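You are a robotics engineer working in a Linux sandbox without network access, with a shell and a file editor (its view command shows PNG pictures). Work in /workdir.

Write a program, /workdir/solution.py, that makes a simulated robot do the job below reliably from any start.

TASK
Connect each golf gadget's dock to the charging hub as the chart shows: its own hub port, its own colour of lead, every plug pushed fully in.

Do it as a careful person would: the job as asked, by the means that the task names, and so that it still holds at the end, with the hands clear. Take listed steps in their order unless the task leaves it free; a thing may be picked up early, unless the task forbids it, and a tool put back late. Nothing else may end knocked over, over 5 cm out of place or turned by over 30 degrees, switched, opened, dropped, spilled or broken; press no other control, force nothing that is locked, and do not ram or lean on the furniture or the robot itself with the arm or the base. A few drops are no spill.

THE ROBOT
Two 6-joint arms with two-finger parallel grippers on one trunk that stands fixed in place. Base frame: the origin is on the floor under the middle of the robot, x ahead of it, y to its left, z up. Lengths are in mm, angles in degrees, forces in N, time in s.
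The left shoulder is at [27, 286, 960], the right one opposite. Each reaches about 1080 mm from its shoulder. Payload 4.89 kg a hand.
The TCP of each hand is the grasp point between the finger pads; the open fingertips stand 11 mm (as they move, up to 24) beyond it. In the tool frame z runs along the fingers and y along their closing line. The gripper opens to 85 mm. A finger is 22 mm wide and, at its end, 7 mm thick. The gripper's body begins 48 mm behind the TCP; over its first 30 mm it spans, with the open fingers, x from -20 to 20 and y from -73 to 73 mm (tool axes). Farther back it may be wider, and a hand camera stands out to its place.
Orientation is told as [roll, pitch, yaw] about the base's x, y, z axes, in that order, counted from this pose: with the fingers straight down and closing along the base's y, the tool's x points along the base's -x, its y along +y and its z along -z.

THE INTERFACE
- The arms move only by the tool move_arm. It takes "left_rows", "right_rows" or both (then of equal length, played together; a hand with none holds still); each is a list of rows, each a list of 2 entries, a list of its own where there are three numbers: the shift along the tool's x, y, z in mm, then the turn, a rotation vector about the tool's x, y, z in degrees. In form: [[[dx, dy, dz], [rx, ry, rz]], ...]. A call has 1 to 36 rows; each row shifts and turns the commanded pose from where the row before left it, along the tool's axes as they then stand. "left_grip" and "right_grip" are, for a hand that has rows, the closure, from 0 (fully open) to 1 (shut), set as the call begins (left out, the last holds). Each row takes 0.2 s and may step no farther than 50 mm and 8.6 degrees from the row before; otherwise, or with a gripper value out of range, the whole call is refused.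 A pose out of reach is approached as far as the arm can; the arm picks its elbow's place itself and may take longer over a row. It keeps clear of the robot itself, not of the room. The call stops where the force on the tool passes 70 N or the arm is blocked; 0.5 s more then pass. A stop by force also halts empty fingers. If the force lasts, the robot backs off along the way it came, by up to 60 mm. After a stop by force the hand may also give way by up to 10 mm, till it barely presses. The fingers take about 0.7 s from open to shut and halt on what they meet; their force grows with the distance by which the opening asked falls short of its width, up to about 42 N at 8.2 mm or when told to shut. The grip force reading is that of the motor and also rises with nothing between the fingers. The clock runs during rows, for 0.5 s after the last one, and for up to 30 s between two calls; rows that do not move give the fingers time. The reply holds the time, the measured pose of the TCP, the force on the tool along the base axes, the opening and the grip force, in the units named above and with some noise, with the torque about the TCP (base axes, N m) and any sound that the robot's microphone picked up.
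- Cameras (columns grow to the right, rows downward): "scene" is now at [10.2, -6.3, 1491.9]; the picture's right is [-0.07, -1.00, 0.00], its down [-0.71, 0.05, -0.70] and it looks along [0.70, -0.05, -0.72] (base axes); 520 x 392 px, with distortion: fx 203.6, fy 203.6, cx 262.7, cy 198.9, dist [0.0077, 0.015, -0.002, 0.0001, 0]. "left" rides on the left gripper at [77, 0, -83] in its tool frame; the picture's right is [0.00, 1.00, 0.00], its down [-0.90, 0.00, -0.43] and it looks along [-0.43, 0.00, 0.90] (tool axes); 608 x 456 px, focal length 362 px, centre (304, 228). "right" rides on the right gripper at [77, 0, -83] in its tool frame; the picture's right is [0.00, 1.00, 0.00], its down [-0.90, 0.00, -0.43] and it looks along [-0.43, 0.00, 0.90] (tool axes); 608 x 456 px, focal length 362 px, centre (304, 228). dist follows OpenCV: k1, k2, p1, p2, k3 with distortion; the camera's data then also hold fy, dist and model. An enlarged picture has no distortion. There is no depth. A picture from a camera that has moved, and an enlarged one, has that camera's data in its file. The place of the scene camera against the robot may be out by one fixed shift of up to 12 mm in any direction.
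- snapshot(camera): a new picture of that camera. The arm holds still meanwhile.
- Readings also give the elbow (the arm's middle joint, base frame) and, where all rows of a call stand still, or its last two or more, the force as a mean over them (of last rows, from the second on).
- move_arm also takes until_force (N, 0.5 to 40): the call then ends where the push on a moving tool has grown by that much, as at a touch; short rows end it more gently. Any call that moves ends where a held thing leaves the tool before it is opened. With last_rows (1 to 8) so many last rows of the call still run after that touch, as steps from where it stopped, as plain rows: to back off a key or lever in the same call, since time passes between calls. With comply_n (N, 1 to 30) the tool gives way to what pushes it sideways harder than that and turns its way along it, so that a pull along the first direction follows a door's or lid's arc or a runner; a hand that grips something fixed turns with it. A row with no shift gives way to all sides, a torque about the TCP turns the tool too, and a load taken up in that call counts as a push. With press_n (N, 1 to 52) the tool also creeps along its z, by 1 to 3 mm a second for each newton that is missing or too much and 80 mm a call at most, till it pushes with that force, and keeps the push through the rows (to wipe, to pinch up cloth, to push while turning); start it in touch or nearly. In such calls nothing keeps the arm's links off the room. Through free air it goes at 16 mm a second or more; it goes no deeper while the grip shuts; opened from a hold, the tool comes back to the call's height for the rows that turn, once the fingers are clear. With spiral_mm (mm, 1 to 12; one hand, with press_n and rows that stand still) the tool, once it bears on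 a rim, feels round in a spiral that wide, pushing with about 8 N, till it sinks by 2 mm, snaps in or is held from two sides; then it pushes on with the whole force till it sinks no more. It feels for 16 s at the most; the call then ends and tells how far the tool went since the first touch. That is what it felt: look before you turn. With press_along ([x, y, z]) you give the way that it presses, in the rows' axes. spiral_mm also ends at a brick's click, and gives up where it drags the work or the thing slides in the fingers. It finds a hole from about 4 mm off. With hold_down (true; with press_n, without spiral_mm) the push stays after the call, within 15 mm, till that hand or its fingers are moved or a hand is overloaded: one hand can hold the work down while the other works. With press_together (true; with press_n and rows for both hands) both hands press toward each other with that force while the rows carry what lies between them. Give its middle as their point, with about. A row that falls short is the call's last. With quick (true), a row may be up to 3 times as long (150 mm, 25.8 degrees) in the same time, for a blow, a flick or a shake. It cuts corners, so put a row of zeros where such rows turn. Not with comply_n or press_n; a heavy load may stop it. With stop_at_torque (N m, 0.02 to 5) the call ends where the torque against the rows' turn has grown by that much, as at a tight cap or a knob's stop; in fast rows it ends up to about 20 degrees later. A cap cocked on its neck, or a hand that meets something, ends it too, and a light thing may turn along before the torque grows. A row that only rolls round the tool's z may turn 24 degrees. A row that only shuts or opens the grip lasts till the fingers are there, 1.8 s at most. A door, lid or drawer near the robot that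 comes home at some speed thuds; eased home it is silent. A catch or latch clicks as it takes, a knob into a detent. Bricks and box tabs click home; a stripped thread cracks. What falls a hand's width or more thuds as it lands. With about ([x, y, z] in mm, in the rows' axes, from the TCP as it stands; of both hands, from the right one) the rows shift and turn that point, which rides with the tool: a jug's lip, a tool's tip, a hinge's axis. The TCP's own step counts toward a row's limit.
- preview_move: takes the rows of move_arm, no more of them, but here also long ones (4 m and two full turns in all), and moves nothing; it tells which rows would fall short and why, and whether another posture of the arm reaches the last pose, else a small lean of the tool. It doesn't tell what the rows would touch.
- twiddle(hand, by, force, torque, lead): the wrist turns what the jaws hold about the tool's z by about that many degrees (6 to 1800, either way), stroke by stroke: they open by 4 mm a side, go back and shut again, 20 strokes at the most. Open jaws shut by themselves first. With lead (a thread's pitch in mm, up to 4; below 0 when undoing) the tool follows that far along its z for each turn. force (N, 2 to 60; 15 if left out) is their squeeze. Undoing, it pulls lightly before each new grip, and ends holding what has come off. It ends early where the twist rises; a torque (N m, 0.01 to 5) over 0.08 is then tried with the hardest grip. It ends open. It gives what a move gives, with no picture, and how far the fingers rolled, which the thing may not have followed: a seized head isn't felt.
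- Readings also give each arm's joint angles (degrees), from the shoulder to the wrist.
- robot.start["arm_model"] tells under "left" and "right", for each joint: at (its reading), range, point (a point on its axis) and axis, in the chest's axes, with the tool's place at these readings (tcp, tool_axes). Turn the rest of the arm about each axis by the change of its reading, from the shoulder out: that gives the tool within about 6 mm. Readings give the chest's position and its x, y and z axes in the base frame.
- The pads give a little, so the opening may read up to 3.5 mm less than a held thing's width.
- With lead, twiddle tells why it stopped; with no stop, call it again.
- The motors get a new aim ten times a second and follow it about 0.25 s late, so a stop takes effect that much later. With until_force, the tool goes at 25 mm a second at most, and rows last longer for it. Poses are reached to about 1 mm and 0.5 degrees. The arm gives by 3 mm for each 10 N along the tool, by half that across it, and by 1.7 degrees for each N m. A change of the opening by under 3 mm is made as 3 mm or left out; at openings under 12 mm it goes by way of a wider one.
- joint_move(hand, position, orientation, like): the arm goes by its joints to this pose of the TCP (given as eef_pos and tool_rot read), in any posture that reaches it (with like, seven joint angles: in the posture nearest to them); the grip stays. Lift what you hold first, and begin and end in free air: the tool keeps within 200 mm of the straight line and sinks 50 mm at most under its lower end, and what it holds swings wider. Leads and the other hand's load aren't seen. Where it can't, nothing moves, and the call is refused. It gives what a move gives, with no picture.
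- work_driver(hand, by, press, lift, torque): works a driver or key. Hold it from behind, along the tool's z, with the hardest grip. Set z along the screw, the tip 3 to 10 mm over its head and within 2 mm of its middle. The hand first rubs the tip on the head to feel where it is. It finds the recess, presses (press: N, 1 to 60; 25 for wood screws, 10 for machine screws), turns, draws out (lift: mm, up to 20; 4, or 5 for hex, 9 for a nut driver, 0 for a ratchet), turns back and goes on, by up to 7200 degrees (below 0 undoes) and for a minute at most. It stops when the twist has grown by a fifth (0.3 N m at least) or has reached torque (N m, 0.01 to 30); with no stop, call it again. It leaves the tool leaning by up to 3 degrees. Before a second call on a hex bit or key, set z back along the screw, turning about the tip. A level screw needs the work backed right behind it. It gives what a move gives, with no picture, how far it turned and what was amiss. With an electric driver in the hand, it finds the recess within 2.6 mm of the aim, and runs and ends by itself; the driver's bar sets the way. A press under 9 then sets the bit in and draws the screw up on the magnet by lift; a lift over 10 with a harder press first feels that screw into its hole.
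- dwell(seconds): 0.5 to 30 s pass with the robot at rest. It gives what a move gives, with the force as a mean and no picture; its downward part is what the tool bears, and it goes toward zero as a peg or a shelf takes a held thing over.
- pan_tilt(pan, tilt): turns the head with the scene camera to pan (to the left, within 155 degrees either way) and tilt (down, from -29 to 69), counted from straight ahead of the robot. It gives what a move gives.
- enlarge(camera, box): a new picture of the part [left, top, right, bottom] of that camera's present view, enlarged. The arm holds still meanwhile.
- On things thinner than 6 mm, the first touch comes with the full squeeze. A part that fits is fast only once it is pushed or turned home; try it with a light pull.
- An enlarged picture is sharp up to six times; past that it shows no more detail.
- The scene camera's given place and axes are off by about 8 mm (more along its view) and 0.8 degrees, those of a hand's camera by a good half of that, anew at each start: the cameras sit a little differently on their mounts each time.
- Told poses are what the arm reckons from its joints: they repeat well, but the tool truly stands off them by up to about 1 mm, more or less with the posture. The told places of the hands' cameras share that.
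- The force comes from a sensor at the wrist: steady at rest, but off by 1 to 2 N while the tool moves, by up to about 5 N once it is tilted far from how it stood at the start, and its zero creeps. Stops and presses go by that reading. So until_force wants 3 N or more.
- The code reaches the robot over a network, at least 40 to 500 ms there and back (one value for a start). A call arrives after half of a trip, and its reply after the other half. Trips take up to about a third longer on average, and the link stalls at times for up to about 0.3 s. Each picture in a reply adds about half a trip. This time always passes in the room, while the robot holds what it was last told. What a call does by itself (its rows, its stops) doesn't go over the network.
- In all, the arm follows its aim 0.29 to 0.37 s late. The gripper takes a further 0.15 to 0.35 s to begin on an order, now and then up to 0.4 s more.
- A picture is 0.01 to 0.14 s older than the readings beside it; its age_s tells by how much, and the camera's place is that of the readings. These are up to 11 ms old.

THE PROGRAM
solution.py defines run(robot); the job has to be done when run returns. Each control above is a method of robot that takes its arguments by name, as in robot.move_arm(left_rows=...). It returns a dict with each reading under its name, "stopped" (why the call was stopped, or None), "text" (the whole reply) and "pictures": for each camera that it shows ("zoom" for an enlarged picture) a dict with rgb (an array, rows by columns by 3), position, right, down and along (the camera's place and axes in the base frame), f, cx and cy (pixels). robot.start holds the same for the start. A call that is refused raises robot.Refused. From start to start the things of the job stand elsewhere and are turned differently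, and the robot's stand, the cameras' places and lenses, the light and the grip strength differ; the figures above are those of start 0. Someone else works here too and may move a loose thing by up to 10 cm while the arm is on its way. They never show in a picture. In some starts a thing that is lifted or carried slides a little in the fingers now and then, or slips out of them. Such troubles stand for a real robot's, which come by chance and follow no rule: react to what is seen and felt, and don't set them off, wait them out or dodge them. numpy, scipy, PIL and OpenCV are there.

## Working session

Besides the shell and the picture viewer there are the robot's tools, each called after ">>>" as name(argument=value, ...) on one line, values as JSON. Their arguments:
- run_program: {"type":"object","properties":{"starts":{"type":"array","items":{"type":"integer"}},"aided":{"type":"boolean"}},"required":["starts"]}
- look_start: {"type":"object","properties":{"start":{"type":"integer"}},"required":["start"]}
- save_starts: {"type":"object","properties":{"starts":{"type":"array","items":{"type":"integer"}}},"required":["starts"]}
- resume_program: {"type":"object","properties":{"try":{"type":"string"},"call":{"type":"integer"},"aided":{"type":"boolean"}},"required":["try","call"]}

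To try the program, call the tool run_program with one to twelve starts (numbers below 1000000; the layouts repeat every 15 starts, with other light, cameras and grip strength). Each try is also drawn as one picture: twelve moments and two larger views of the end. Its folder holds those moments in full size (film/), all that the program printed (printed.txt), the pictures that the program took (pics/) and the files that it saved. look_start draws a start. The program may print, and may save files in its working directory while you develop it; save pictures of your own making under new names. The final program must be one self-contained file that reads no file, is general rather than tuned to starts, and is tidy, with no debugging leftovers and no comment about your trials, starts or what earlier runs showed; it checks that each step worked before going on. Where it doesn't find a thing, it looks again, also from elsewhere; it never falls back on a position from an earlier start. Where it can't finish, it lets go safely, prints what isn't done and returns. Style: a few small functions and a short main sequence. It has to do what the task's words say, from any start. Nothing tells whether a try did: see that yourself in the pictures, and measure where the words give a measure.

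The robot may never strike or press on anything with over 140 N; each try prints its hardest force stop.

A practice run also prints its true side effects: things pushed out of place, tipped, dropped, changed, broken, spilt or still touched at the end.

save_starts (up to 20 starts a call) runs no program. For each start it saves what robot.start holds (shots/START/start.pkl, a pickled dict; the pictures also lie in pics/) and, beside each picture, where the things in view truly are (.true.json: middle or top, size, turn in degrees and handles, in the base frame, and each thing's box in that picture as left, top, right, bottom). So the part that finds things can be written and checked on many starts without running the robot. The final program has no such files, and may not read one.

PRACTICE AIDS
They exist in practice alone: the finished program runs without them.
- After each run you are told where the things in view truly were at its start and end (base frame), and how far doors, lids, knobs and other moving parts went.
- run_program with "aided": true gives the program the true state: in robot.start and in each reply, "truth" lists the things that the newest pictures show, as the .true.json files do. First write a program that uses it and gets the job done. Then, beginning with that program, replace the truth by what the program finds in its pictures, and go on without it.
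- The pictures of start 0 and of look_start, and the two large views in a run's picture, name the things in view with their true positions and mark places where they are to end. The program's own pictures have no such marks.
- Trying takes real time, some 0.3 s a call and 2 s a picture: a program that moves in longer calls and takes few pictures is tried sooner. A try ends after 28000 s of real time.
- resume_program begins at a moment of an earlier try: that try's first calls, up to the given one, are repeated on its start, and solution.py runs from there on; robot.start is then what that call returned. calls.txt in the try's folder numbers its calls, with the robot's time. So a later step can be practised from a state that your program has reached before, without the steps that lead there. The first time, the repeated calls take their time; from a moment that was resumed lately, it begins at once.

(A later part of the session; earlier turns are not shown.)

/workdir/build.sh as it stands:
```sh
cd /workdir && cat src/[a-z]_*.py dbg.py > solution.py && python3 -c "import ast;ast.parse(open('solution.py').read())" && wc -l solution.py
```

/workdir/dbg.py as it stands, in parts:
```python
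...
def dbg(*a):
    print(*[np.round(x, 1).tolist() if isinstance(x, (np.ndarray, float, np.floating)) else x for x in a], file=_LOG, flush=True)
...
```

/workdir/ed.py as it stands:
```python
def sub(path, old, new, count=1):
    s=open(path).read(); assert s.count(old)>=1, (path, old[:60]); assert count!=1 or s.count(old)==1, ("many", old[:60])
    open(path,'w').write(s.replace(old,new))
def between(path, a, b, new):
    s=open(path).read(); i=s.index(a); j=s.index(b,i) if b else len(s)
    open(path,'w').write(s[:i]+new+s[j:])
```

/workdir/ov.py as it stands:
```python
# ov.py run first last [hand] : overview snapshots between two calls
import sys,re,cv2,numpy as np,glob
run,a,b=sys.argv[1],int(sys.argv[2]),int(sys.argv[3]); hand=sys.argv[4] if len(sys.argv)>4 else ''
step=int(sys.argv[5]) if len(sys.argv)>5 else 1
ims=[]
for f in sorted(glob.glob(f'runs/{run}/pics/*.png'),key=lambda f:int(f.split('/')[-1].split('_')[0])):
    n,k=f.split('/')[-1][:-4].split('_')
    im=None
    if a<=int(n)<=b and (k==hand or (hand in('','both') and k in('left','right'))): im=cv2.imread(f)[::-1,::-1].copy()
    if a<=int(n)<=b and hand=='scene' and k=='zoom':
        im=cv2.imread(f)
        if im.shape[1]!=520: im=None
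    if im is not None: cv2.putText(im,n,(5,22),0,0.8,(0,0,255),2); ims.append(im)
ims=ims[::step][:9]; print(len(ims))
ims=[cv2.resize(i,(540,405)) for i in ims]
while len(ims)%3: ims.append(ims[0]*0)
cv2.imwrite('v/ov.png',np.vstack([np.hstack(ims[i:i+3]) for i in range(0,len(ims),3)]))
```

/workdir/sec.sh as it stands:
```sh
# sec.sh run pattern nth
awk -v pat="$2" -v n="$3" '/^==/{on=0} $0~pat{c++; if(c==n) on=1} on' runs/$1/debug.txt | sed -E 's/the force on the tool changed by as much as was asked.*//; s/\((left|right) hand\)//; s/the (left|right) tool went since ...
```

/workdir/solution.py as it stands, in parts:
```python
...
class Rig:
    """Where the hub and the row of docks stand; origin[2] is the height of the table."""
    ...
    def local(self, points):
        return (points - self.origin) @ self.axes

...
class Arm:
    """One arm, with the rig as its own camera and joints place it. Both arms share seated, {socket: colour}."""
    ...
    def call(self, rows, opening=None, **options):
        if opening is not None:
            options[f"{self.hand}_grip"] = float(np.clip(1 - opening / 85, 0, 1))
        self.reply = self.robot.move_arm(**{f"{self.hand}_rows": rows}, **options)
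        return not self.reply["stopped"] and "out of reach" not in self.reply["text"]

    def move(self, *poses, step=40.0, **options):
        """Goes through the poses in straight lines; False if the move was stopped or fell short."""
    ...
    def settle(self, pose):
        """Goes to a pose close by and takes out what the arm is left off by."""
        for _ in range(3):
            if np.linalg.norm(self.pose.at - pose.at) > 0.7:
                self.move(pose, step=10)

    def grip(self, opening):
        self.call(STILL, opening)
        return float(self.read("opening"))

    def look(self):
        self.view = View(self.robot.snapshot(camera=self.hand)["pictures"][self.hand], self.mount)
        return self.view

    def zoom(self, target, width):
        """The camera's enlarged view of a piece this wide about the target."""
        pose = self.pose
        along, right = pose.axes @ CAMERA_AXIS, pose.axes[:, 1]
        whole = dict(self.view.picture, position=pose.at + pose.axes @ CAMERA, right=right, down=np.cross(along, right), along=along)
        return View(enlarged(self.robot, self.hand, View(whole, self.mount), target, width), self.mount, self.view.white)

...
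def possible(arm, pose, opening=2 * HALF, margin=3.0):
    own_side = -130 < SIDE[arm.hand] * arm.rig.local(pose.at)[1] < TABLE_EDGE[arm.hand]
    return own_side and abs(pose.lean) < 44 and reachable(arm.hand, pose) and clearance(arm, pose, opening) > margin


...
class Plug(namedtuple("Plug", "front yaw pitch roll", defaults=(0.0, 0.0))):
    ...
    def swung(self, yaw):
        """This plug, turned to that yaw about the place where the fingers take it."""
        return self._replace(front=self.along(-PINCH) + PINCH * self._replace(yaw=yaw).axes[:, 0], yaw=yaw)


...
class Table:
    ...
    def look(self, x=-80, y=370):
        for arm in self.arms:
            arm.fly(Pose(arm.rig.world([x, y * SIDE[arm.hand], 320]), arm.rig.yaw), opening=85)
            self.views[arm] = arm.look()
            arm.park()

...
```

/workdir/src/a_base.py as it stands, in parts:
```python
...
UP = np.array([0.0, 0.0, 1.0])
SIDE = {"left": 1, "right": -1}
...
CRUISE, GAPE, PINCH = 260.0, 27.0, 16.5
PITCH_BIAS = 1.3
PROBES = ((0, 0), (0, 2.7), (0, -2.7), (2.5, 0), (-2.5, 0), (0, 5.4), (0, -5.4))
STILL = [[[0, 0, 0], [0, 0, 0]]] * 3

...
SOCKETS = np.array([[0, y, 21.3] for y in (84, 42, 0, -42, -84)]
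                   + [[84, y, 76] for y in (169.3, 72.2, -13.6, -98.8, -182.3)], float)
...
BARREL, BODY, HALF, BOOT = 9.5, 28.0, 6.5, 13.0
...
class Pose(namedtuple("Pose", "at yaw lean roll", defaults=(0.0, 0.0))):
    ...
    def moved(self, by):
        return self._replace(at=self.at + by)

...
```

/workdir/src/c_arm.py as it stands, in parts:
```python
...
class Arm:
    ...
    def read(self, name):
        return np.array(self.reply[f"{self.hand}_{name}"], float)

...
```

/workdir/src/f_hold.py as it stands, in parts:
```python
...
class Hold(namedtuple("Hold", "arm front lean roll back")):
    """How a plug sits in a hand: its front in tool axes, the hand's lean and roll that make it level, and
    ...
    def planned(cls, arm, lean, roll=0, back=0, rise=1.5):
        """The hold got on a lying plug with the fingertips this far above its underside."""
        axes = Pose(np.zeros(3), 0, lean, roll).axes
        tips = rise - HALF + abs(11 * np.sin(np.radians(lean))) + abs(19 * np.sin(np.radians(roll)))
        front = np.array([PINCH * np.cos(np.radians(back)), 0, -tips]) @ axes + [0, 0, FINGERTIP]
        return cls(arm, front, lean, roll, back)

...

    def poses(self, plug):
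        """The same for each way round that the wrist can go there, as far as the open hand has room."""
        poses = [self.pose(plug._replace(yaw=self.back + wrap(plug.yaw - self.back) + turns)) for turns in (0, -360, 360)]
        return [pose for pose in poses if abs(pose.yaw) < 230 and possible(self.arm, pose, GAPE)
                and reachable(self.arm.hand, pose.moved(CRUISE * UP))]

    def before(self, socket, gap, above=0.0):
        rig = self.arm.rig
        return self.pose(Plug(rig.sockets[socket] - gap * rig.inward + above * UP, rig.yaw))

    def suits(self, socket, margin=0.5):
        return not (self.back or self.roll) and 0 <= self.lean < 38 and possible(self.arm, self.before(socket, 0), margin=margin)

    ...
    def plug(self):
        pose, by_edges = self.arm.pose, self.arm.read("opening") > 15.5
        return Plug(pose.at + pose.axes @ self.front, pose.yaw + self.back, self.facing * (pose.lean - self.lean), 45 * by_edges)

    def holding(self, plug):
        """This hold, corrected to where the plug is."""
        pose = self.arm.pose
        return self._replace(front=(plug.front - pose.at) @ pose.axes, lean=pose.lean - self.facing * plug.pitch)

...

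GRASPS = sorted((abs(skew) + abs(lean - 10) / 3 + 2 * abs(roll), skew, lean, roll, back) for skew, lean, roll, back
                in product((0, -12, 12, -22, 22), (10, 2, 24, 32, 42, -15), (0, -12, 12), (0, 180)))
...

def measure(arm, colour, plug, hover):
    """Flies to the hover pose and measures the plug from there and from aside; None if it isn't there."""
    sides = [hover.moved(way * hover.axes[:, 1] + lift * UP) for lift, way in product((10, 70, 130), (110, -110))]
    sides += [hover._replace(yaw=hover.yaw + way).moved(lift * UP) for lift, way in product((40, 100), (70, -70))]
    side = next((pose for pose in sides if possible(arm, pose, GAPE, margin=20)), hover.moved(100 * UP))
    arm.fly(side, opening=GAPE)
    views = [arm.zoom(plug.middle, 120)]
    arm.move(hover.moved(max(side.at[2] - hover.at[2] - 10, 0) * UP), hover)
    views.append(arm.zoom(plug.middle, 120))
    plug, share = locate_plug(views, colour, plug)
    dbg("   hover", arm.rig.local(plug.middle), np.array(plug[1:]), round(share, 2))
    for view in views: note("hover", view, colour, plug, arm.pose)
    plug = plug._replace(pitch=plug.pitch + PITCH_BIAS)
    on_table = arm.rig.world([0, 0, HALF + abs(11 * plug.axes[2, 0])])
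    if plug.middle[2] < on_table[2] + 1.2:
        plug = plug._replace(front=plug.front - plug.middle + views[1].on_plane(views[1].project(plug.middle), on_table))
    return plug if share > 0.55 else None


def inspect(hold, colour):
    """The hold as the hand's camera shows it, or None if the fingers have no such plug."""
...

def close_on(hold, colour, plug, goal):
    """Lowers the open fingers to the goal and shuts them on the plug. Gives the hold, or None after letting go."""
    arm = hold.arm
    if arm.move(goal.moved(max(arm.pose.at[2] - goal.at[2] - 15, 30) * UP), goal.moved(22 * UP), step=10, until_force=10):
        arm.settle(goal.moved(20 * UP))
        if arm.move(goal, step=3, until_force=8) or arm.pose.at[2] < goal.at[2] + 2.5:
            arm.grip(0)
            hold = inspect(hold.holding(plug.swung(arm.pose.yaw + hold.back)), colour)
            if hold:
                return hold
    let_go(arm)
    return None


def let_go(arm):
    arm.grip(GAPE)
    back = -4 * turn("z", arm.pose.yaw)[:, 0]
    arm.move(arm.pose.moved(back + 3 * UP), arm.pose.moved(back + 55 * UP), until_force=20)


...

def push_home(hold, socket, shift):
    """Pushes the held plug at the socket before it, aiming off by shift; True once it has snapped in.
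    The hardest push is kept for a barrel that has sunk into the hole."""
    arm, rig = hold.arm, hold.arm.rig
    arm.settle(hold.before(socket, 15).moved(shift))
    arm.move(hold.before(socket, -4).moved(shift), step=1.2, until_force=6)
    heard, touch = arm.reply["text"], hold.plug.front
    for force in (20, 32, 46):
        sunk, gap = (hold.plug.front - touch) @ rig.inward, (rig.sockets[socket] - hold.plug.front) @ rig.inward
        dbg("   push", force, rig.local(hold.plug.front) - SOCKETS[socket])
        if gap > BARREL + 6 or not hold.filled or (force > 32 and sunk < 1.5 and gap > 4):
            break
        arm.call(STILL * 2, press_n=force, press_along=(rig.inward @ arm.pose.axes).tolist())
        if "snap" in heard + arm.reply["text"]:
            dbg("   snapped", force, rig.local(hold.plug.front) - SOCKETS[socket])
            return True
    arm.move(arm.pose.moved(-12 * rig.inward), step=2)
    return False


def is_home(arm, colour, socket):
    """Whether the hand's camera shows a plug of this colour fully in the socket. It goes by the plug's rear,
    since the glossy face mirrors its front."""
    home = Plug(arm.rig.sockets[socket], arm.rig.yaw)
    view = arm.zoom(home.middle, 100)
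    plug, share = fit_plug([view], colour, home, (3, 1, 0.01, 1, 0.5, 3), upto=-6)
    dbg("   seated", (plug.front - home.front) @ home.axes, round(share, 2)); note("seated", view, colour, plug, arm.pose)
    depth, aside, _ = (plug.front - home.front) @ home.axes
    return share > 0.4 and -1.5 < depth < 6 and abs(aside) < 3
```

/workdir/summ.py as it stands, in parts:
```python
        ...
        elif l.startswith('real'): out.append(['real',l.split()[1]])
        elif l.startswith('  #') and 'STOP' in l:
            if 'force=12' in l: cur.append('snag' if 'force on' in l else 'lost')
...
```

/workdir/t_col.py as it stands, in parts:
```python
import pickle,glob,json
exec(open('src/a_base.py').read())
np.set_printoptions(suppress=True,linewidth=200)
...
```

View /workdir/v/ov.png

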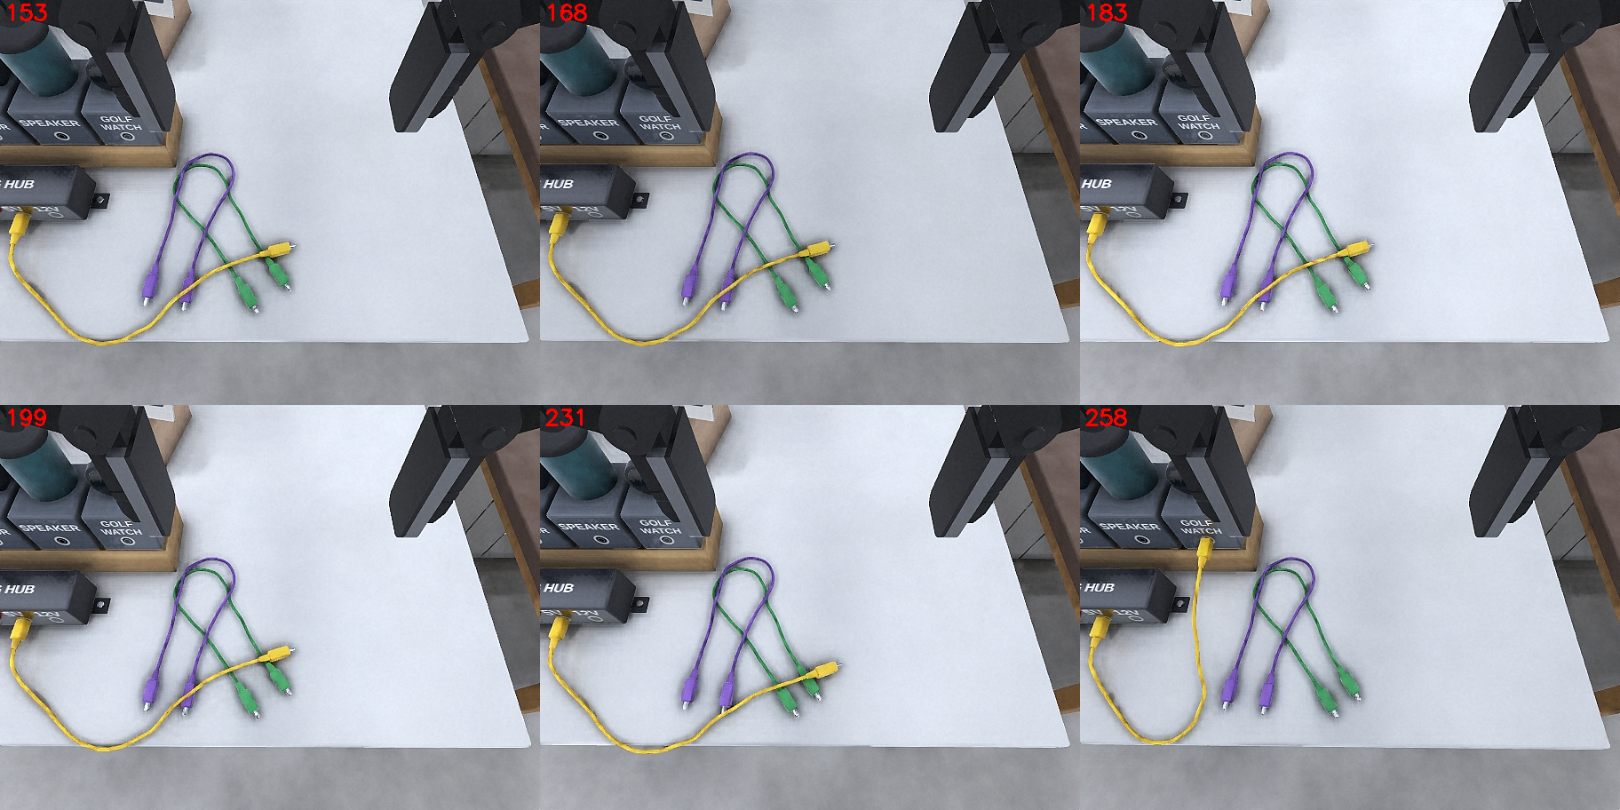

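```bash
cd /workdir; sh sec.sh 020_start69 "== green away" 1 220; sh sec.sh 020_start69 "== green away" 2 220 | head -12;  sh sec.sh 020_start56 "== red 2" 1 220; sh sec.sh 020_start56 "== red 2" 2 220 | head -14; sh sec.sh 020_start65 "== purple away" 3 220 | head -14; python3 ov.py 020_start69 225 330 right; cp v/ov.png v/ov_a.png;  python3 ov.py 020_start66 60 400 right; cp v/ov.png v/ov_b.png
```

```text
== green away
 choices [(14, [-100.0, -279.0, 5.0], 209, 1.5, 0), (94, [-100.0, -279.0, 5.0], 209, 1.5, None), (2, [-97.0, -305.0, 5.0], 239, 1.5, 0), (82, [-97.0, -305.0, 5.0], 239, 1.5, None)]
 take right [645.8, -256.1, 766.6] [-121.4, 9.9, 0.0] 0
  #222 t=645 r 23 ht_grip=0.68 [739.2, -313.4, 855.8] [0.1, -10.3, -121.3] F [0.4, 0.6, -0.6] w 26.7  
  #223 enlarge {'camera': 'right', 'box': [0, 101, 217, 263]}
  #224 t=647 r 4  [646.2, -256.7, 847.3] [-0.1, -9.8, -121.2] F [0.9, 0.4, -0.8] w 26.7  
  #225 enlarge {'camera': 'right', 'box': [192, 107, 416, 275]}
   hover [-100.8, -307.5, 5.0] [236.6, -1.8, -6.8] 0.7
  #226 t=651 r 7 l_force=10 [643.8, -256.2, 788.1] [-0.1, -9.3, -123.8] F [0.5, 1.1, -0.4] w 26.7  
  #227 t=652 r 1  [644.1, -257.1, 787.3] [-0.1, -9.3, -123.2] F [0.2, 0.9, -0.3] w 26.7  
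  #228 t=654 r 7 l_force=8 [644.4, -257.5, 778.2] [0.1, -9.7, -123.3] F [-0.3, 0.9, 0.7] w 26.7 STOP ["row 6 : 
  #229 t=656 r 3 ht_grip=0.68 [644.4, -257.5, 778.3] [0.2, -9.7, -123.3] F [0.0, 0.8, 0.0] w 26.7  
  #230 t=659 r 3 l_force=20 [646.2, -254.1, 833.2] [0.2, -9.7, -123.3] F [0.1, 0.8, -0.5] w 26.7  
  #231 t=665 r 24 ht_grip=0.0 [660.5, -326.6, 1059.0] [0.0, 0.2, 0.0] F [0.2, 1.1, -0.8] w 85.2  
  #232 snapshot {'camera': 'left'}
  #233 snapshot {'camera': 'right'}
 in front green 401
== green away
 choices [(8, [-101.0, -277.0, 5.0], 209, 1.5, 0), (88, [-101.0, -277.0, 5.0], 209, 1.5, None), (62, [-97.0, -305.0, 5.0], 239, 5.0, 0), (142, [-97.0, -305.0, 5.0], 239, 5.0, None)]
 take right [644.6, -231.0, 766.4] [-151.0, 10.2, 0.0] 0
  #234 t=674 r 27 ht_grip=0.68 [698.1, -326.7, 856.6] [0.1, -10.1, -151.0] F [0.6, 0.3, -0.3] w 27.3  
  #235 enlarge {'camera': 'right', 'box': [1, 103, 216, 264]}
  #236 t=677 r 4  [644.9, -230.6, 846.8] [0.1, -10.0, -151.0] F [0.3, 0.6, -0.4] w 27.3  
  #237 enlarge {'camera': 'right', 'box': [193, 108, 417, 276]}
   hover [-103.8, -277.9, 7.0] [208.5, -1.1, 10.1] 0.8
  #238 t=681 r 7 l_force=10 [643.0, -230.7, 789.2] [-0.1, -10.5, -151.4] F [0.6, 0.9, -0.1] w 27.3  
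  #239 t=682 r 1  [643.0, -230.8, 785.9] [0.1, -10.0, -151.5] F [0.1, 0.6, 0.1] w 27.3  
  #240 t=685 r 7 l_force=8 [642.6, -230.4, 775.8] [0.2, -10.0, -151.5] F [0.7, 1.5, 0.3] w 27.3 STOP ["row 7 : 
  #241 t=686 r 3 ht_grip=0.68 [642.6, -230.5, 775.9] [0.1, -10.0, -151.5] F [0.2, 1.1, 0.4] w 27.3  
== red 2
 choices [(92, [153.0, 283.0, 3.0], 164, 1.5, None)]
 take left [892.6, 327.5, 767.7] [-16.3, 10.8, 0.0] 180
  #48 t=109 l 12 ft_grip=0.68 [923.7, 433.1, 858.4] [-0.1, -10.7, -16.1] F [0.3, 0.5, 1.0] w 27.7  
  #49 enlarge {'camera': 'left', 'box': [0, 79, 228, 250]}
  #50 t=111 l 4  [892.0, 326.9, 847.0] [0.1, -10.8, -16.6] F [-0.3, 0.1, 1.2] w 27.7  
  #51 enlarge {'camera': 'left', 'box': [182, 86, 420, 264]}
   hover [149.5, 283.3, 5.8] [163.4, 0.8, 1.6] 0.9
  #52 t=115 l 7 l_force=10 [890.6, 328.3, 791.6] [-0.2, -8.0, -16.6] F [-0.3, 0.9, 1.6] w 27.7  
  #53 t=116 l 1  [889.9, 328.6, 791.0] [-0.3, -8.0, -16.5] F [-1.3, 3.1, 3.7] w 27.7  
  #54 t=117 l 1  [890.2, 328.4, 788.5] [-0.2, -8.0, -16.6] F [0.1, 3.9, 2.5] w 27.7  
  #55 t=118 l 1  [889.8, 328.7, 788.8] [0.0, -7.8, -16.5] F [2.3, 6.7, 1.1] w 27.2  
  #56 t=120 l 7 l_force=8 [889.7, 328.5, 785.1] [-0.3, -7.9, -16.8] F [0.3, 3.5, -0.6] w 27.2 STOP ["row 4 : 
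  #57 t=121 l 3 ft_grip=0.68 [889.7, 328.9, 785.6] [0.1, -7.8, -16.9] F [0.7, 7.5, -0.7] w 27.2  
  #58 t=124 l 3 l_force=20 [885.7, 326.3, 841.6] [0.8, -7.6, -16.9] F [0.3, 0.2, 0.2] w 27.7  
  #59 t=128 l 13 ft_grip=0.0 [661.9, 414.7, 1062.0] [-0.3, -0.1, -0.3] F [-0.8, 0.2, 0.0] w 85.1  
  #60 snapshot {'camera': 'left'}
  #61 snapshot {'camera': 'right'}
== red 2
 choices [(150, [153.0, 283.0, 4.0], 163, 5.0, None)]
 take left [892.0, 327.9, 771.7] [-16.9, 13.8, 0.0] 180
  #62 t=134 l 12 ft_grip=0.68 [922.7, 434.9, 861.6] [0.3, -13.7, -16.7] F [0.7, 0.2, 1.4] w 27.2  
  #63 enlarge {'camera': 'left', 'box': [0, 71, 229, 243]}
  #64 t=136 l 4  [892.4, 327.8, 852.1] [-0.2, -13.9, -17.1] F [0.7, 0.4, 1.3] w 27.2  
  #65 enlarge {'camera': 'left', 'box': [181, 71, 420, 250]}
   hover [149.2, 283.6, 6.5] [163.2, 1.4, -0.2] 0.9
  #66 t=140 l 7 l_force=10 [890.0, 327.8, 795.0] [0.0, -7.2, -16.8] F [0.9, 0.7, 1.2] w 27.2  
  #67 t=141 l 1  [890.1, 328.0, 792.9] [-0.1, -7.2, -16.8] F [0.6, 1.1, 2.4] w 27.2  
  #68 t=144 l 7 l_force=8 [891.2, 328.5, 774.0] [-0.3, -7.7, -16.6] F [-0.1, 0.9, 1.4] w 27.2 STOP ["row 7 : 
  #69 t=146 l 3 ft_grip=1.0 [891.2, 328.4, 774.0] [0.3, -7.5, -16.6] F [-0.1, 0.3, 1.2] w 13.2  
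  #70 enlarge {'camera': 'left', 'box': [185, 197, 411, 367]}
   inspect [-0.2, -1.3, -0.0] 0.9
== purple away
 choices [(22, [-85.0, -435.0, 4.0], 170, 1.5, 1), (90, [-85.0, -435.0, 4.0], 170, 1.5, None), (95, [205.0, -489.0, 4.0], 281, 5.0, 1), (169, [205.0, -489.0, 4.0], 281, 5.0, None)]
 take right [663.0, -394.5, 765.6] [157.7, 10.5, 0.0] 0
  #181 t=533 r 28 ht_grip=0.68 [704.8, -292.3, 855.6] [0.0, -10.4, 157.8] F [0.3, 0.4, 0.4] w 27.6  
  #182 enlarge {'camera': 'right', 'box': [396, 112, 607, 270]}
  #183 t=535 r 4  [663.1, -394.4, 845.4] [0.0, -10.8, 157.8] F [0.1, 0.4, 0.2] w 27.6  
  #184 enlarge {'camera': 'right', 'box': [198, 116, 418, 281]}
   hover [-84.2, -434.8, 8.9] [168.4, 5.7, -3.5] 0.7
  #185 t=538 r 7 l_force=10 [663.2, -394.7, 787.9] [0.1, -16.9, 156.2] F [0.0, 0.6, 0.5] w 27.6  
  #186 t=539 r 1  [663.1, -393.8, 786.1] [0.1, -16.9, 156.2] F [0.3, 0.4, 0.7] w 27.6  
  #187 t=542 r 7 l_force=8 [662.4, -394.6, 771.5] [-0.3, -17.1, 156.7] F [0.2, 0.0, 1.8] w 27.6 STOP ["row 7 : 
  #188 t=543 r 3 ht_grip=0.68 [662.4, -394.6, 771.6] [-0.3, -17.0, 156.7] F [0.4, -0.1, 1.3] w 27.6  
  #189 t=546 r 3 l_force=20 [665.7, -396.1, 826.4] [-0.2, -17.0, 156.7] F [0.1, 0.6, 0.2] w 27.6  
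  #190 t=552 r 29 ht_grip=0.0 [658.7, -327.1, 1058.4] [0.1, -0.2, -0.2] F [-0.2, -0.5, -0.2] w 85.3  
6
9
```

View /workdir/v/ov_a.png

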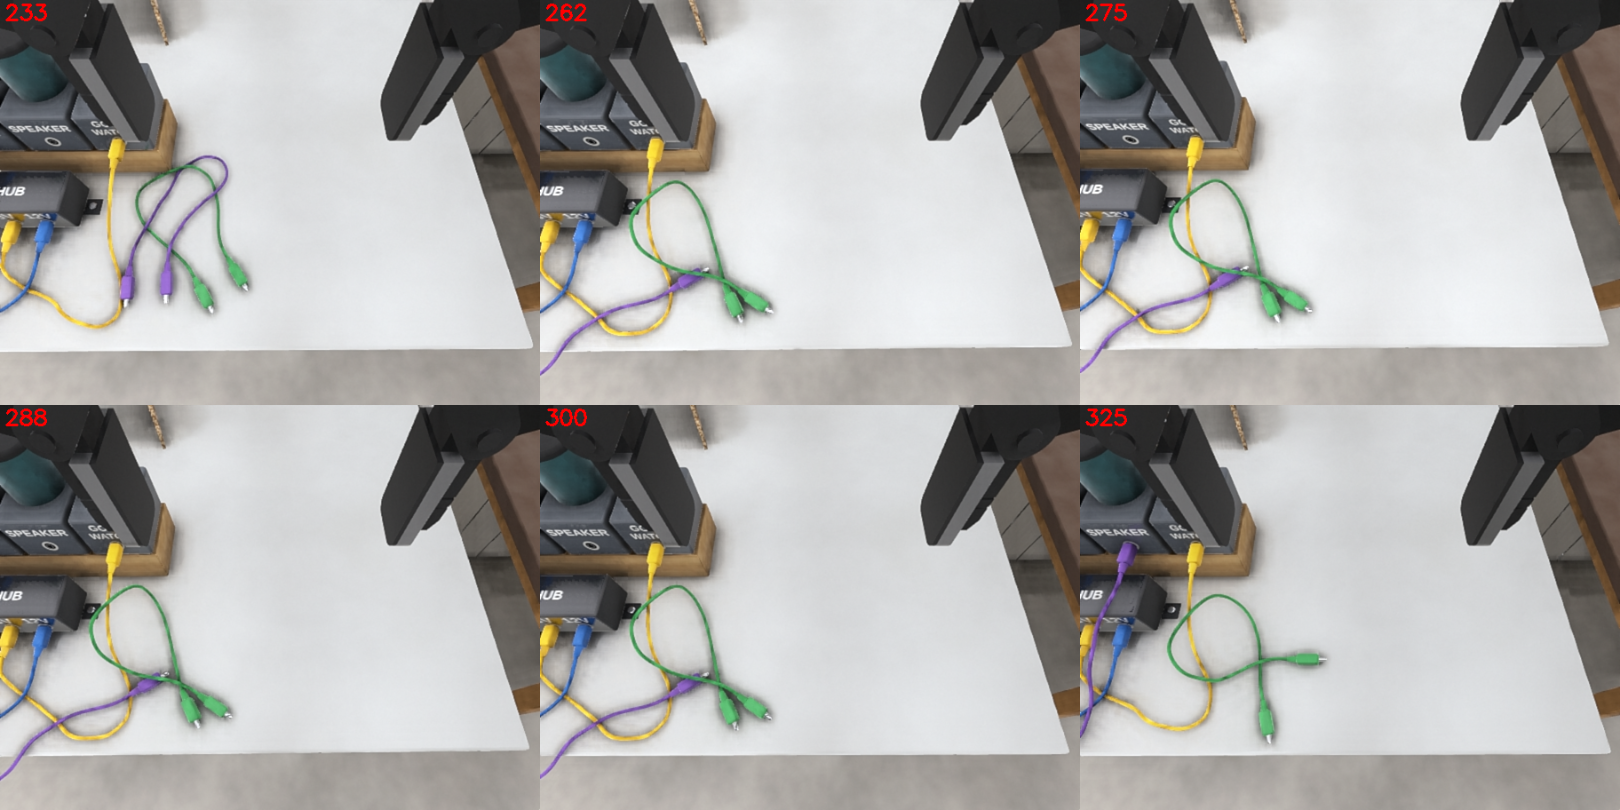

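View /workdir/v/ov_b.png

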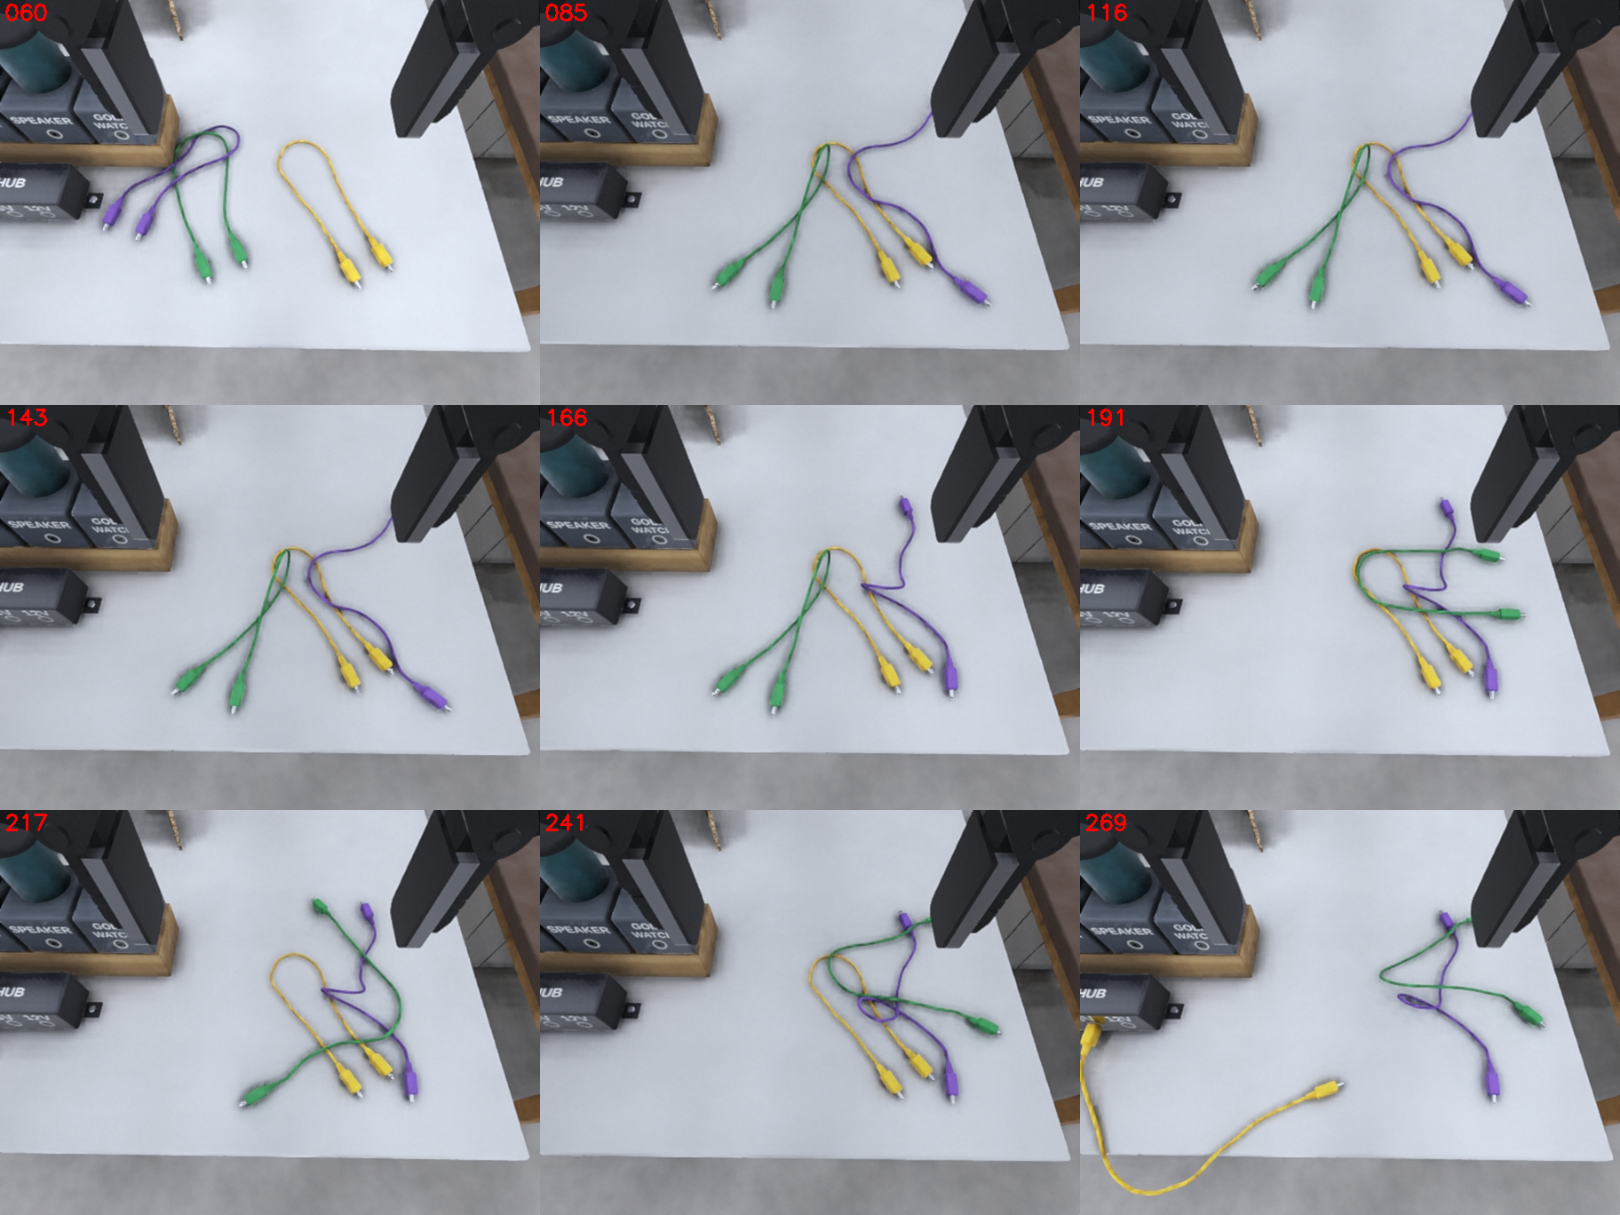

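```bash
cd /workdir; cat > t_ret.py <<'E'
import re,glob,numpy as np,collections
D=collections.defaultdict(list)
for f in glob.glob('runs/020_start*/debug.txt'):
    L=open(f).read().split('\n')
    for i,l in enumerate(L):
        if l.startswith('   snapped'):
            force=int(l.split()[1])
            P=[np.array(eval(re.search(r'\[[^\]]*\]',L[k]).group())) for k in (i-1,i+1,i+2)]
            D[force].append(np.r_[P[1]-P[0],P[2]-P[1]])
for k in sorted(D): print(k,len(D[k]),np.mean(D[k],0).round(1),np.std(D[k],0).round(1),np.max(D[k],0).round(1))
E
python3 t_ret.py; grep -n "press_n" -A3 runs/020_start46/calls.txt | cut -c1-330 | head -20
```

```text
20 64 [-0.   0.   0.   1.1 -0.1 54.9] [0.1 0.1 0.1 0.9 0.5 0.6] [ 0.3  0.1  0.1  2.7  0.9 56.3]
32 55 [ 0.  -0.   0.   4.7 -0.1 54.7] [0.1 0.1 0.1 0.7 0.6 0.5] [ 0.1  0.1  0.1  6.5  0.9 56. ]
46 2 [ 2.3  1.2  0.4  3.2 -2.1 28.9] [ 2.2  1.1  0.4  1.2  1.1 25.1] [ 4.4  2.3  0.7  4.4 -0.9 54. ]
```

```bash
cd /workdir; sed -n '222,236p' runs/020_start69/calls.txt | cut -c1-200; grep -n "until_force" runs/020_start69/calls.txt | wc -l; head -3 runs/020_start69/calls.txt | cut -c1-200; sed -n '128,134p' runs/020_start46/calls.txt | cut -c1-200; cat e8.py | head -40
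```

```text
222 644.8 s move_arm
223 645.1 s enlarge
224 647.1 s move_arm
225 647.5 s enlarge
226 651.3 s move_arm
227 652.5 s move_arm
228 654.5 s move_arm
229 656.1 s move_arm
230 659.4 s move_arm
231 665.2 s move_arm
232 665.5 s snapshot
233 666.1 s snapshot
234 674.4 s move_arm
235 674.8 s enlarge
236 676.8 s move_arm
0
1 3.3 s move_arm
2 6.2 s move_arm
3 7.6 s pan_tilt
128 346.1 s move_arm
129 346.3 s enlarge
130 349.9 s move_arm
131 351.0 s move_arm
132 353.4 s move_arm
133 355.0 s move_arm
134 358.2 s move_arm
def run(robot):
    arms = [Arm(robot, hand, {}) for hand in SIDE]
    for a in arms: a.rig = Rig([740, 43.5, 739.5], 0)
    left, arm = arms
    left.move(Pose(np.array([640, 60, 1030.0]), -84, 56))
    def shot(): left.look()
    shot()
    for amp, quick in ((25, False), (45, False), (45, False), (70, True), (70, True)):
        up = (UP @ arm.pose.axes)
        rows = [[(s * amp * up).tolist(), [0, 0, 0]] for s in (1, 1, -1, -1) * 4]
        r = robot.move_arm(right_rows=rows, quick=quick); arm.reply = r; print(r["time_s"], r["right_eef_pos"], [l for l in r["text"].split("\n") if "ound" in l or "hud" in l])
        shot()
```

```bash
cd /workdir; python3 - <<'E'
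from ed import *
between('src/f_hold.py','def close_on(','def let_go(','''def lower(arm, goal):
    """Lowers the open fingers the last bit to the goal; False if they come to rest on something above it."""
    arm.settle(goal.moved(20 * UP))
    return arm.move(goal, step=3, until_force=8) or arm.pose.at[2] < goal.at[2] + 2.5


def rake(arm, goal):
    """Spreads the fingers while one of them rests on a neighbour of the plug, which draws that out of the way."""
    if arm.pose.at[2] > goal.at[2] + 15 or not possible(arm, goal, 2 * GAPE):
        return False
    for opening in np.linspace(GAPE, 2 * GAPE, 4):
        arm.call(STILL, opening, press_n=4)
    arm.move(goal.moved(20 * UP))
    arm.grip(GAPE)
    return True


def close_on(hold, colour, plug, goal):
    """Takes the open fingers down to the goal and shuts them on the plug. Gives the hold, or None after letting go."""
    arm = hold.arm
    near = arm.move(goal.moved(max(arm.pose.at[2] - goal.at[2] - 15, 30) * UP), goal.moved(22 * UP), step=10, until_force=10)
    if near and (lower(arm, goal) or rake(arm, goal) and lower(arm, goal)):
        arm.grip(0)
        hold = inspect(hold.holding(plug.swung(arm.pose.yaw + hold.back)), colour)
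        if hold:
            return hold
    let_go(arm)
    return None


''')
between('src/f_hold.py','def push_home(','def is_home(','''def push_home(hold, socket, shift):
    """Pushes the held plug at the socket before it, aiming off by shift. Once it snaps in, the fingers open and it
    gives True; else it draws the plug back. The hardest push is kept for a barrel that has sunk into the hole."""
    arm, rig = hold.arm, hold.arm.rig
    arm.settle(hold.before(socket, 15).moved(shift))
    arm.move(hold.before(socket, -4).moved(shift), step=1.2, until_force=6)
    heard, touch, bent = arm.reply["text"], hold.plug.front, 0
    for force in (20, 32, 46):
        sunk, gap = (hold.plug.front - touch) @ rig.inward, (rig.sockets[socket] - hold.plug.front) @ rig.inward
        dbg("   push", force, rig.local(hold.plug.front) - SOCKETS[socket])
        if gap > BARREL + 6 or not hold.filled or (force > 32 and sunk < 1.5 and gap > 4):
            break
        arm.call(STILL * 2, press_n=force, press_along=(rig.inward @ arm.pose.axes).tolist())
        bent = GIVE * force
        if "snap" in heard + arm.reply["text"]:
            dbg("   snapped", force, rig.local(hold.plug.front) - SOCKETS[socket])
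            arm.grip(GAPE)
            arm.move(arm.pose.moved(-bent * rig.inward))
            return True
    arm.move(arm.pose.moved(-(bent + 12) * rig.inward), step=3)
    return False


''')
sub('src/a_base.py','''PITCH_BIAS = 1.3
''','''PITCH_BIAS = 1.3
GIVE = 0.27
''')
between('src/f_hold.py','GRASPS = sorted(','def measure(','''GRASPS = sorted((abs(skew) + abs(lean - 10) / 3 + 2 * abs(roll) + 8 * (8 - margin), skew, lean, roll, back, margin)
                for skew, lean, roll, back, margin
                in product((0, -12, 12, -22, 22), (10, 2, 24, 32, 42, -15), (0, -12, 12), (0, 180), (8, 3)))


def plan_grasp(arms, plug, rise=1.5, socket=None):
    """(cost, hold, pose) of the handiest grasp, one that suits the socket if that is given, or None.
    The closing fingers may have to turn the plug by a small skew."""
    for (cost, skew, lean, roll, back, margin), arm in product(GRASPS, arms):
        hold = Hold.planned(arm, lean, roll, back, rise)
        if socket is None or hold.suits(socket):
            for pose in hold.poses(plug.swung(plug.yaw + skew), margin):
                return cost, hold, pose
    return None


''')
sub('src/f_hold.py','def poses(self, plug):','def poses(self, plug, margin=8):')
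sub('src/f_hold.py','possible(self.arm, pose, GAPE)\n','possible(self.arm, pose, GAPE, margin)\n')
E
cat > e9.py <<'E'
def run(robot):
    arms = [Arm(robot, hand, {}) for hand in SIDE]
    for a in arms: a.rig = Rig([RIG[0], RIG[1], 739.5], 0)
    arm = arms[1]
    here = arm.pose; goal = here._replace(at=np.r_[here.at[:2], GOALZ])
    arm.look(); arm.zoom(goal.at - 20 * UP, 130)
    print(rake(arm, goal)); arm.zoom(goal.at - 20 * UP, 130)
    print(lower(arm, goal), arm.pose.at, goal.at); arm.zoom(goal.at - 20 * UP, 130)
    print(arm.grip(0)); arm.zoom(goal.at - 20 * UP, 130)
E
(cat src/[a-f]_*.py; echo "RIG=(740,44); GOALZ=766.6"; cat e9.py dbg.py) > solution.py; grep -n "GIVE\|^CRUISE" -B1 src/a_base.py
```

```text
20-FINGERTIP = 24.0
21:CRUISE, GAPE, PINCH = 260.0, 27.0, 16.5
22-PITCH_BIAS = 1.3
23:GIVE = 0.27
```

>>> resume_program(try="020_start69", call=228)

```text
start 69: the program ran to its end; ended at 676 s after 16 calls; force stops 0; side effects: dock lead green b is still touched; picture: runs/021_start69/film.png
truly, at the start (base frame, mm): red lead middle [782.0, 280.0, 743.0]; red plug middle [668.0, 246.0, 746.0], turned -70.0 degrees; red plug middle [685.0, 202.0, 746.0], turned -70.0 degrees; green lead middle [761.0, -206.0, 743.0]; green plug middle [649.0, -245.0, 746.0], turned -58.0 degrees; green plug middle [675.0, -285.0, 746.0], turned -58.0 degrees; blue lead middle [879.0, 408.0, 743.0]; blue plug middle [770.0, 464.0, 746.0], turned -106.0 degrees; blue plug middle [756.0, 419.0, 746.0], turned -106.0 degrees; purple lead middle [775.0, -205.0, 745.0]; purple plug middle [660.0, -152.0, 746.0], turned -84.0 degrees; purple plug middle [665.0, -199.0, 747.0], turned -84.0 degrees; yellow lead middle [881.0, -362.0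, 743.0]; yellow plug middle [769.0, -411.0, 746.0], turned -55.0 degrees; yellow plug middle [796.0, -450.0, 746.0], turned -55.0 degrees
truly, at the end (base frame, mm): red lead middle [671.0, 164.0, 765.0]; red plug middle [810.0, 213.0, 816.0], turned -90.0 degrees; red plug middle [724.0, 44.0, 760.0], turned 90.0 degrees; green lead middle [714.0, -179.0, 770.0]; green plug middle [630.0, -226.0, 748.0], turned 113.0 degrees; green plug middle [642.0, -262.0, 747.0], turned 147.0 degrees; blue lead middle [670.0, 37.0, 764.0]; blue plug middle [810.0, 30.0, 816.0], turned -90.0 degrees; blue plug middle [725.0, -40.0, 761.0], turned 90.0 degrees; purple lead middle [611.0, -6.0, 746.0]; purple plug middle [669.0, -179.0, 747.0], turned 33.0 degrees; purple plug middle [725.0, 86.0, 762.0], turned 90.0 degrees; yellow lead middle [671.0, -104.0, 763.0]; yellow plug middle [725.0, 2.0, 761.0], turned 91.0 degrees
True
True [ 644.8 -258.   766.2] [ 644.2 -257.5  766.6]
13.2
```

```bash
cd /workdir; cut -c1-220 runs/021_start69/debug.txt; cat > zm.py <<'E'
import sys,glob,cv2,numpy as np
fs=sorted(glob.glob(f'runs/{sys.argv[1]}/pics/*_zoom.png'))[int(sys.argv[2]) if len(sys.argv)>2 else 0:][:6]
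ims=[cv2.resize(cv2.imread(f),(500,375)) for f in fs]
while len(ims)%2: ims.append(ims[0]*0)
cv2.imwrite('v/m1.png',np.vstack([np.hstack(ims[i:i+2]) for i in range(0,len(ims),2)]))
E
python3 zm.py 021_start69; (cat src/[a-f]_*.py; echo "RIG=(790,-56); GOALZ=772.8"; cat e9.py dbg.py) > solution.py
```

```text
  #1 snapshot {'camera': 'right'}
  #2 enlarge {'camera': 'right', 'box': [128, 137, 479, 401]}
  #3 t=657 r 3 press_n=4 ht_grip=0.68 [644.3, -257.5, 778.2] [0.1, -9.7, -123.3] F [-0.9, 0.3, 4.8] w 27.3  
  #4 t=659 r 3 press_n=4 ht_grip=0.58 [644.5, -257.6, 777.1] [0.0, -9.6, -123.3] F [0.9, 0.7, 3.6] w 36.3  
  #5 t=661 r 3 press_n=4 ht_grip=0.47 [644.0, -258.1, 775.9] [-0.2, -9.5, -123.2] F [-0.6, 0.4, 4.9] w 45.6  
  #6 t=663 r 3 press_n=4 ht_grip=0.36 [643.7, -258.2, 774.3] [0.1, -9.5, -123.2] F [-0.3, -0.3, 4.5] w 54.9  
  #7 t=664 r 1  [643.9, -258.2, 785.3] [0.2, -9.9, -123.2] F [0.5, 0.7, -0.3] w 54.3  
  #8 t=666 r 3 ht_grip=0.68 [643.9, -258.1, 785.5] [0.2, -9.9, -123.2] F [0.5, 1.1, -0.5] w 26.4  
  #9 enlarge {'camera': 'right', 'box': [134, 128, 472, 382]}
  #10 t=668 r 1  [644.8, -256.9, 786.6] [0.1, -9.9, -123.2] F [0.0, 0.4, -0.4] w 26.4  
  #11 t=669 r 1  [644.0, -256.8, 786.5] [-0.1, -9.4, -123.7] F [0.1, 0.4, -0.6] w 26.4  
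  #12 t=671 r 1  [644.1, -258.0, 786.8] [0.2, -9.9, -123.2] F [0.3, 1.2, -0.4] w 26.4  
  #13 t=673 r 7 l_force=8 [644.8, -258.0, 766.2] [-0.1, -9.5, -123.2] F [0.6, 0.6, -0.7] w 26.4  
  #14 enlarge {'camera': 'right', 'box': [112, 151, 491, 435]}
  #15 t=676 r 3 ht_grip=1.0 [644.8, -258.1, 766.5] [-0.1, -9.4, -123.2] F [0.1, 0.7, -0.2] w 13.2  
  #16 enlarge {'camera': 'right', 'box': [112, 150, 491, 434]}
real 24.5 cpu 1.2
```

View /workdir/v/m1.png

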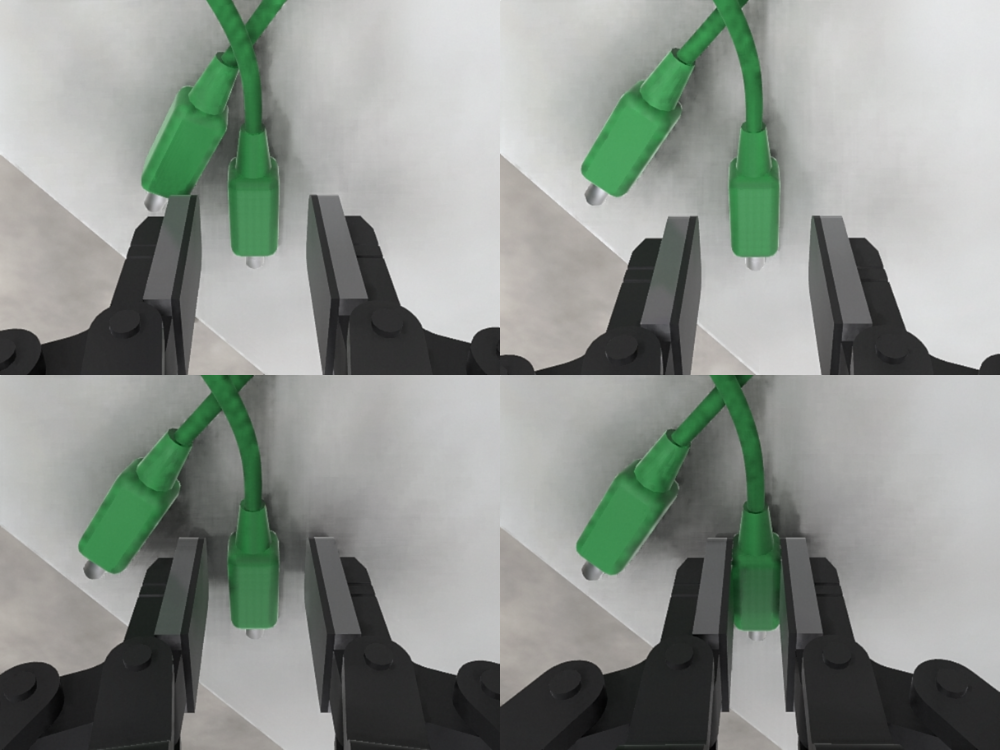

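>>> resume_program(try="020_start46", call=132)

```text
start 46: the program ran to its end; ended at 371 s after 14 calls; force stops 0; side effects: dock lead yellow a is still touched; picture: runs/022_start46/film.png
truly, at the start (base frame, mm): red lead middle [850.0, 181.0, 743.0]; red plug middle [743.0, 169.0, 746.0], turned -95.0 degrees; red plug middle [739.0, 122.0, 746.0], turned -95.0 degrees; green lead middle [804.0, -345.0, 743.0]; green plug middle [691.0, -392.0, 746.0], turned -56.0 degrees; green plug middle [717.0, -431.0, 746.0], turned -56.0 degrees; blue lead middle [831.0, 315.0, 743.0]; blue plug middle [714.0, 279.0, 746.0], turned -62.0 degrees; blue plug middle [736.0, 238.0, 746.0], turned -62.0 degrees; purple lead middle [817.0, -320.0, 745.0]; purple plug middle [702.0, -273.0, 746.0], turned -96.0 degrees; purple plug middle [697.0, -320.0, 746.0], turned -96.0 degrees; yellow lead middle [884.0, -521.0, 743.0]
truly, at the end (base frame, mm): red lead middle [726.0, 61.0, 765.0]; red plug middle [860.0, 113.0, 816.0], turned -13.0 degrees; red plug middle [775.0, -56.0, 761.0], turned 90.0 degrees; green lead middle [802.0, -345.0, 742.0]; green plug middle [691.0, -392.0, 746.0], turned -56.0 degrees; green plug middle [713.0, -431.0, 747.0], turned -55.0 degrees; blue lead middle [831.0, 315.0, 743.0]; blue plug middle [714.0, 279.0, 746.0], turned -62.0 degrees; blue plug middle [736.0, 238.0, 746.0], turned -62.0 degrees; purple lead middle [817.0, -320.0, 745.0]; yellow lead middle [686.0, -240.0, 749.0]; yellow plug middle [748.0, -429.0, 748.0], turned 17.0 degrees
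True
True [ 747.2 -423.3  774.9] [ 746.6 -422.7  772.8]
12.9
```

```bash
cd /workdir; python3 - <<'E'
from ed import *
sub('src/a_base.py','''CRUISE, GAPE, PINCH = 260.0, 27.0, 16.5
PITCH_BIAS = 1.3
GIVE = 0.27
PROBES''','''CRUISE = 260.0      # a height over the table that clears the gadgets
GAPE = 27.0         # the opening with which the fingers go round a plug
PINCH = 16.5        # how far behind a plug's front they take it
GIVE = 0.27         # how far the arm gives for each newton of a push
PITCH_BIAS = 1.3    # how much lower a plug's nose looks from above than it is
PROBES''')
E
sed -i "s/elif l.startswith('  #') and 'STOP' in l:/elif 'press_n=4 ' in l and 'grip=0.36' in l: cur.append('RAKE')\n        elif l.startswith('  #') and 'STOP' in l:/" summ.py; sh build.sh; python3 t_unit.py | tail -3
```

```text
1169 solution.py
[ 203.52 -519.28   26.55] -15.690059825013975 Pose(at=array([ 750.41, -561.37, 1171.  ]), yaw=np.float64(-15.690059825013975), lean=10.0, roll=0) 0.3169858455657959
(1, 3) 581
[] None 581
```

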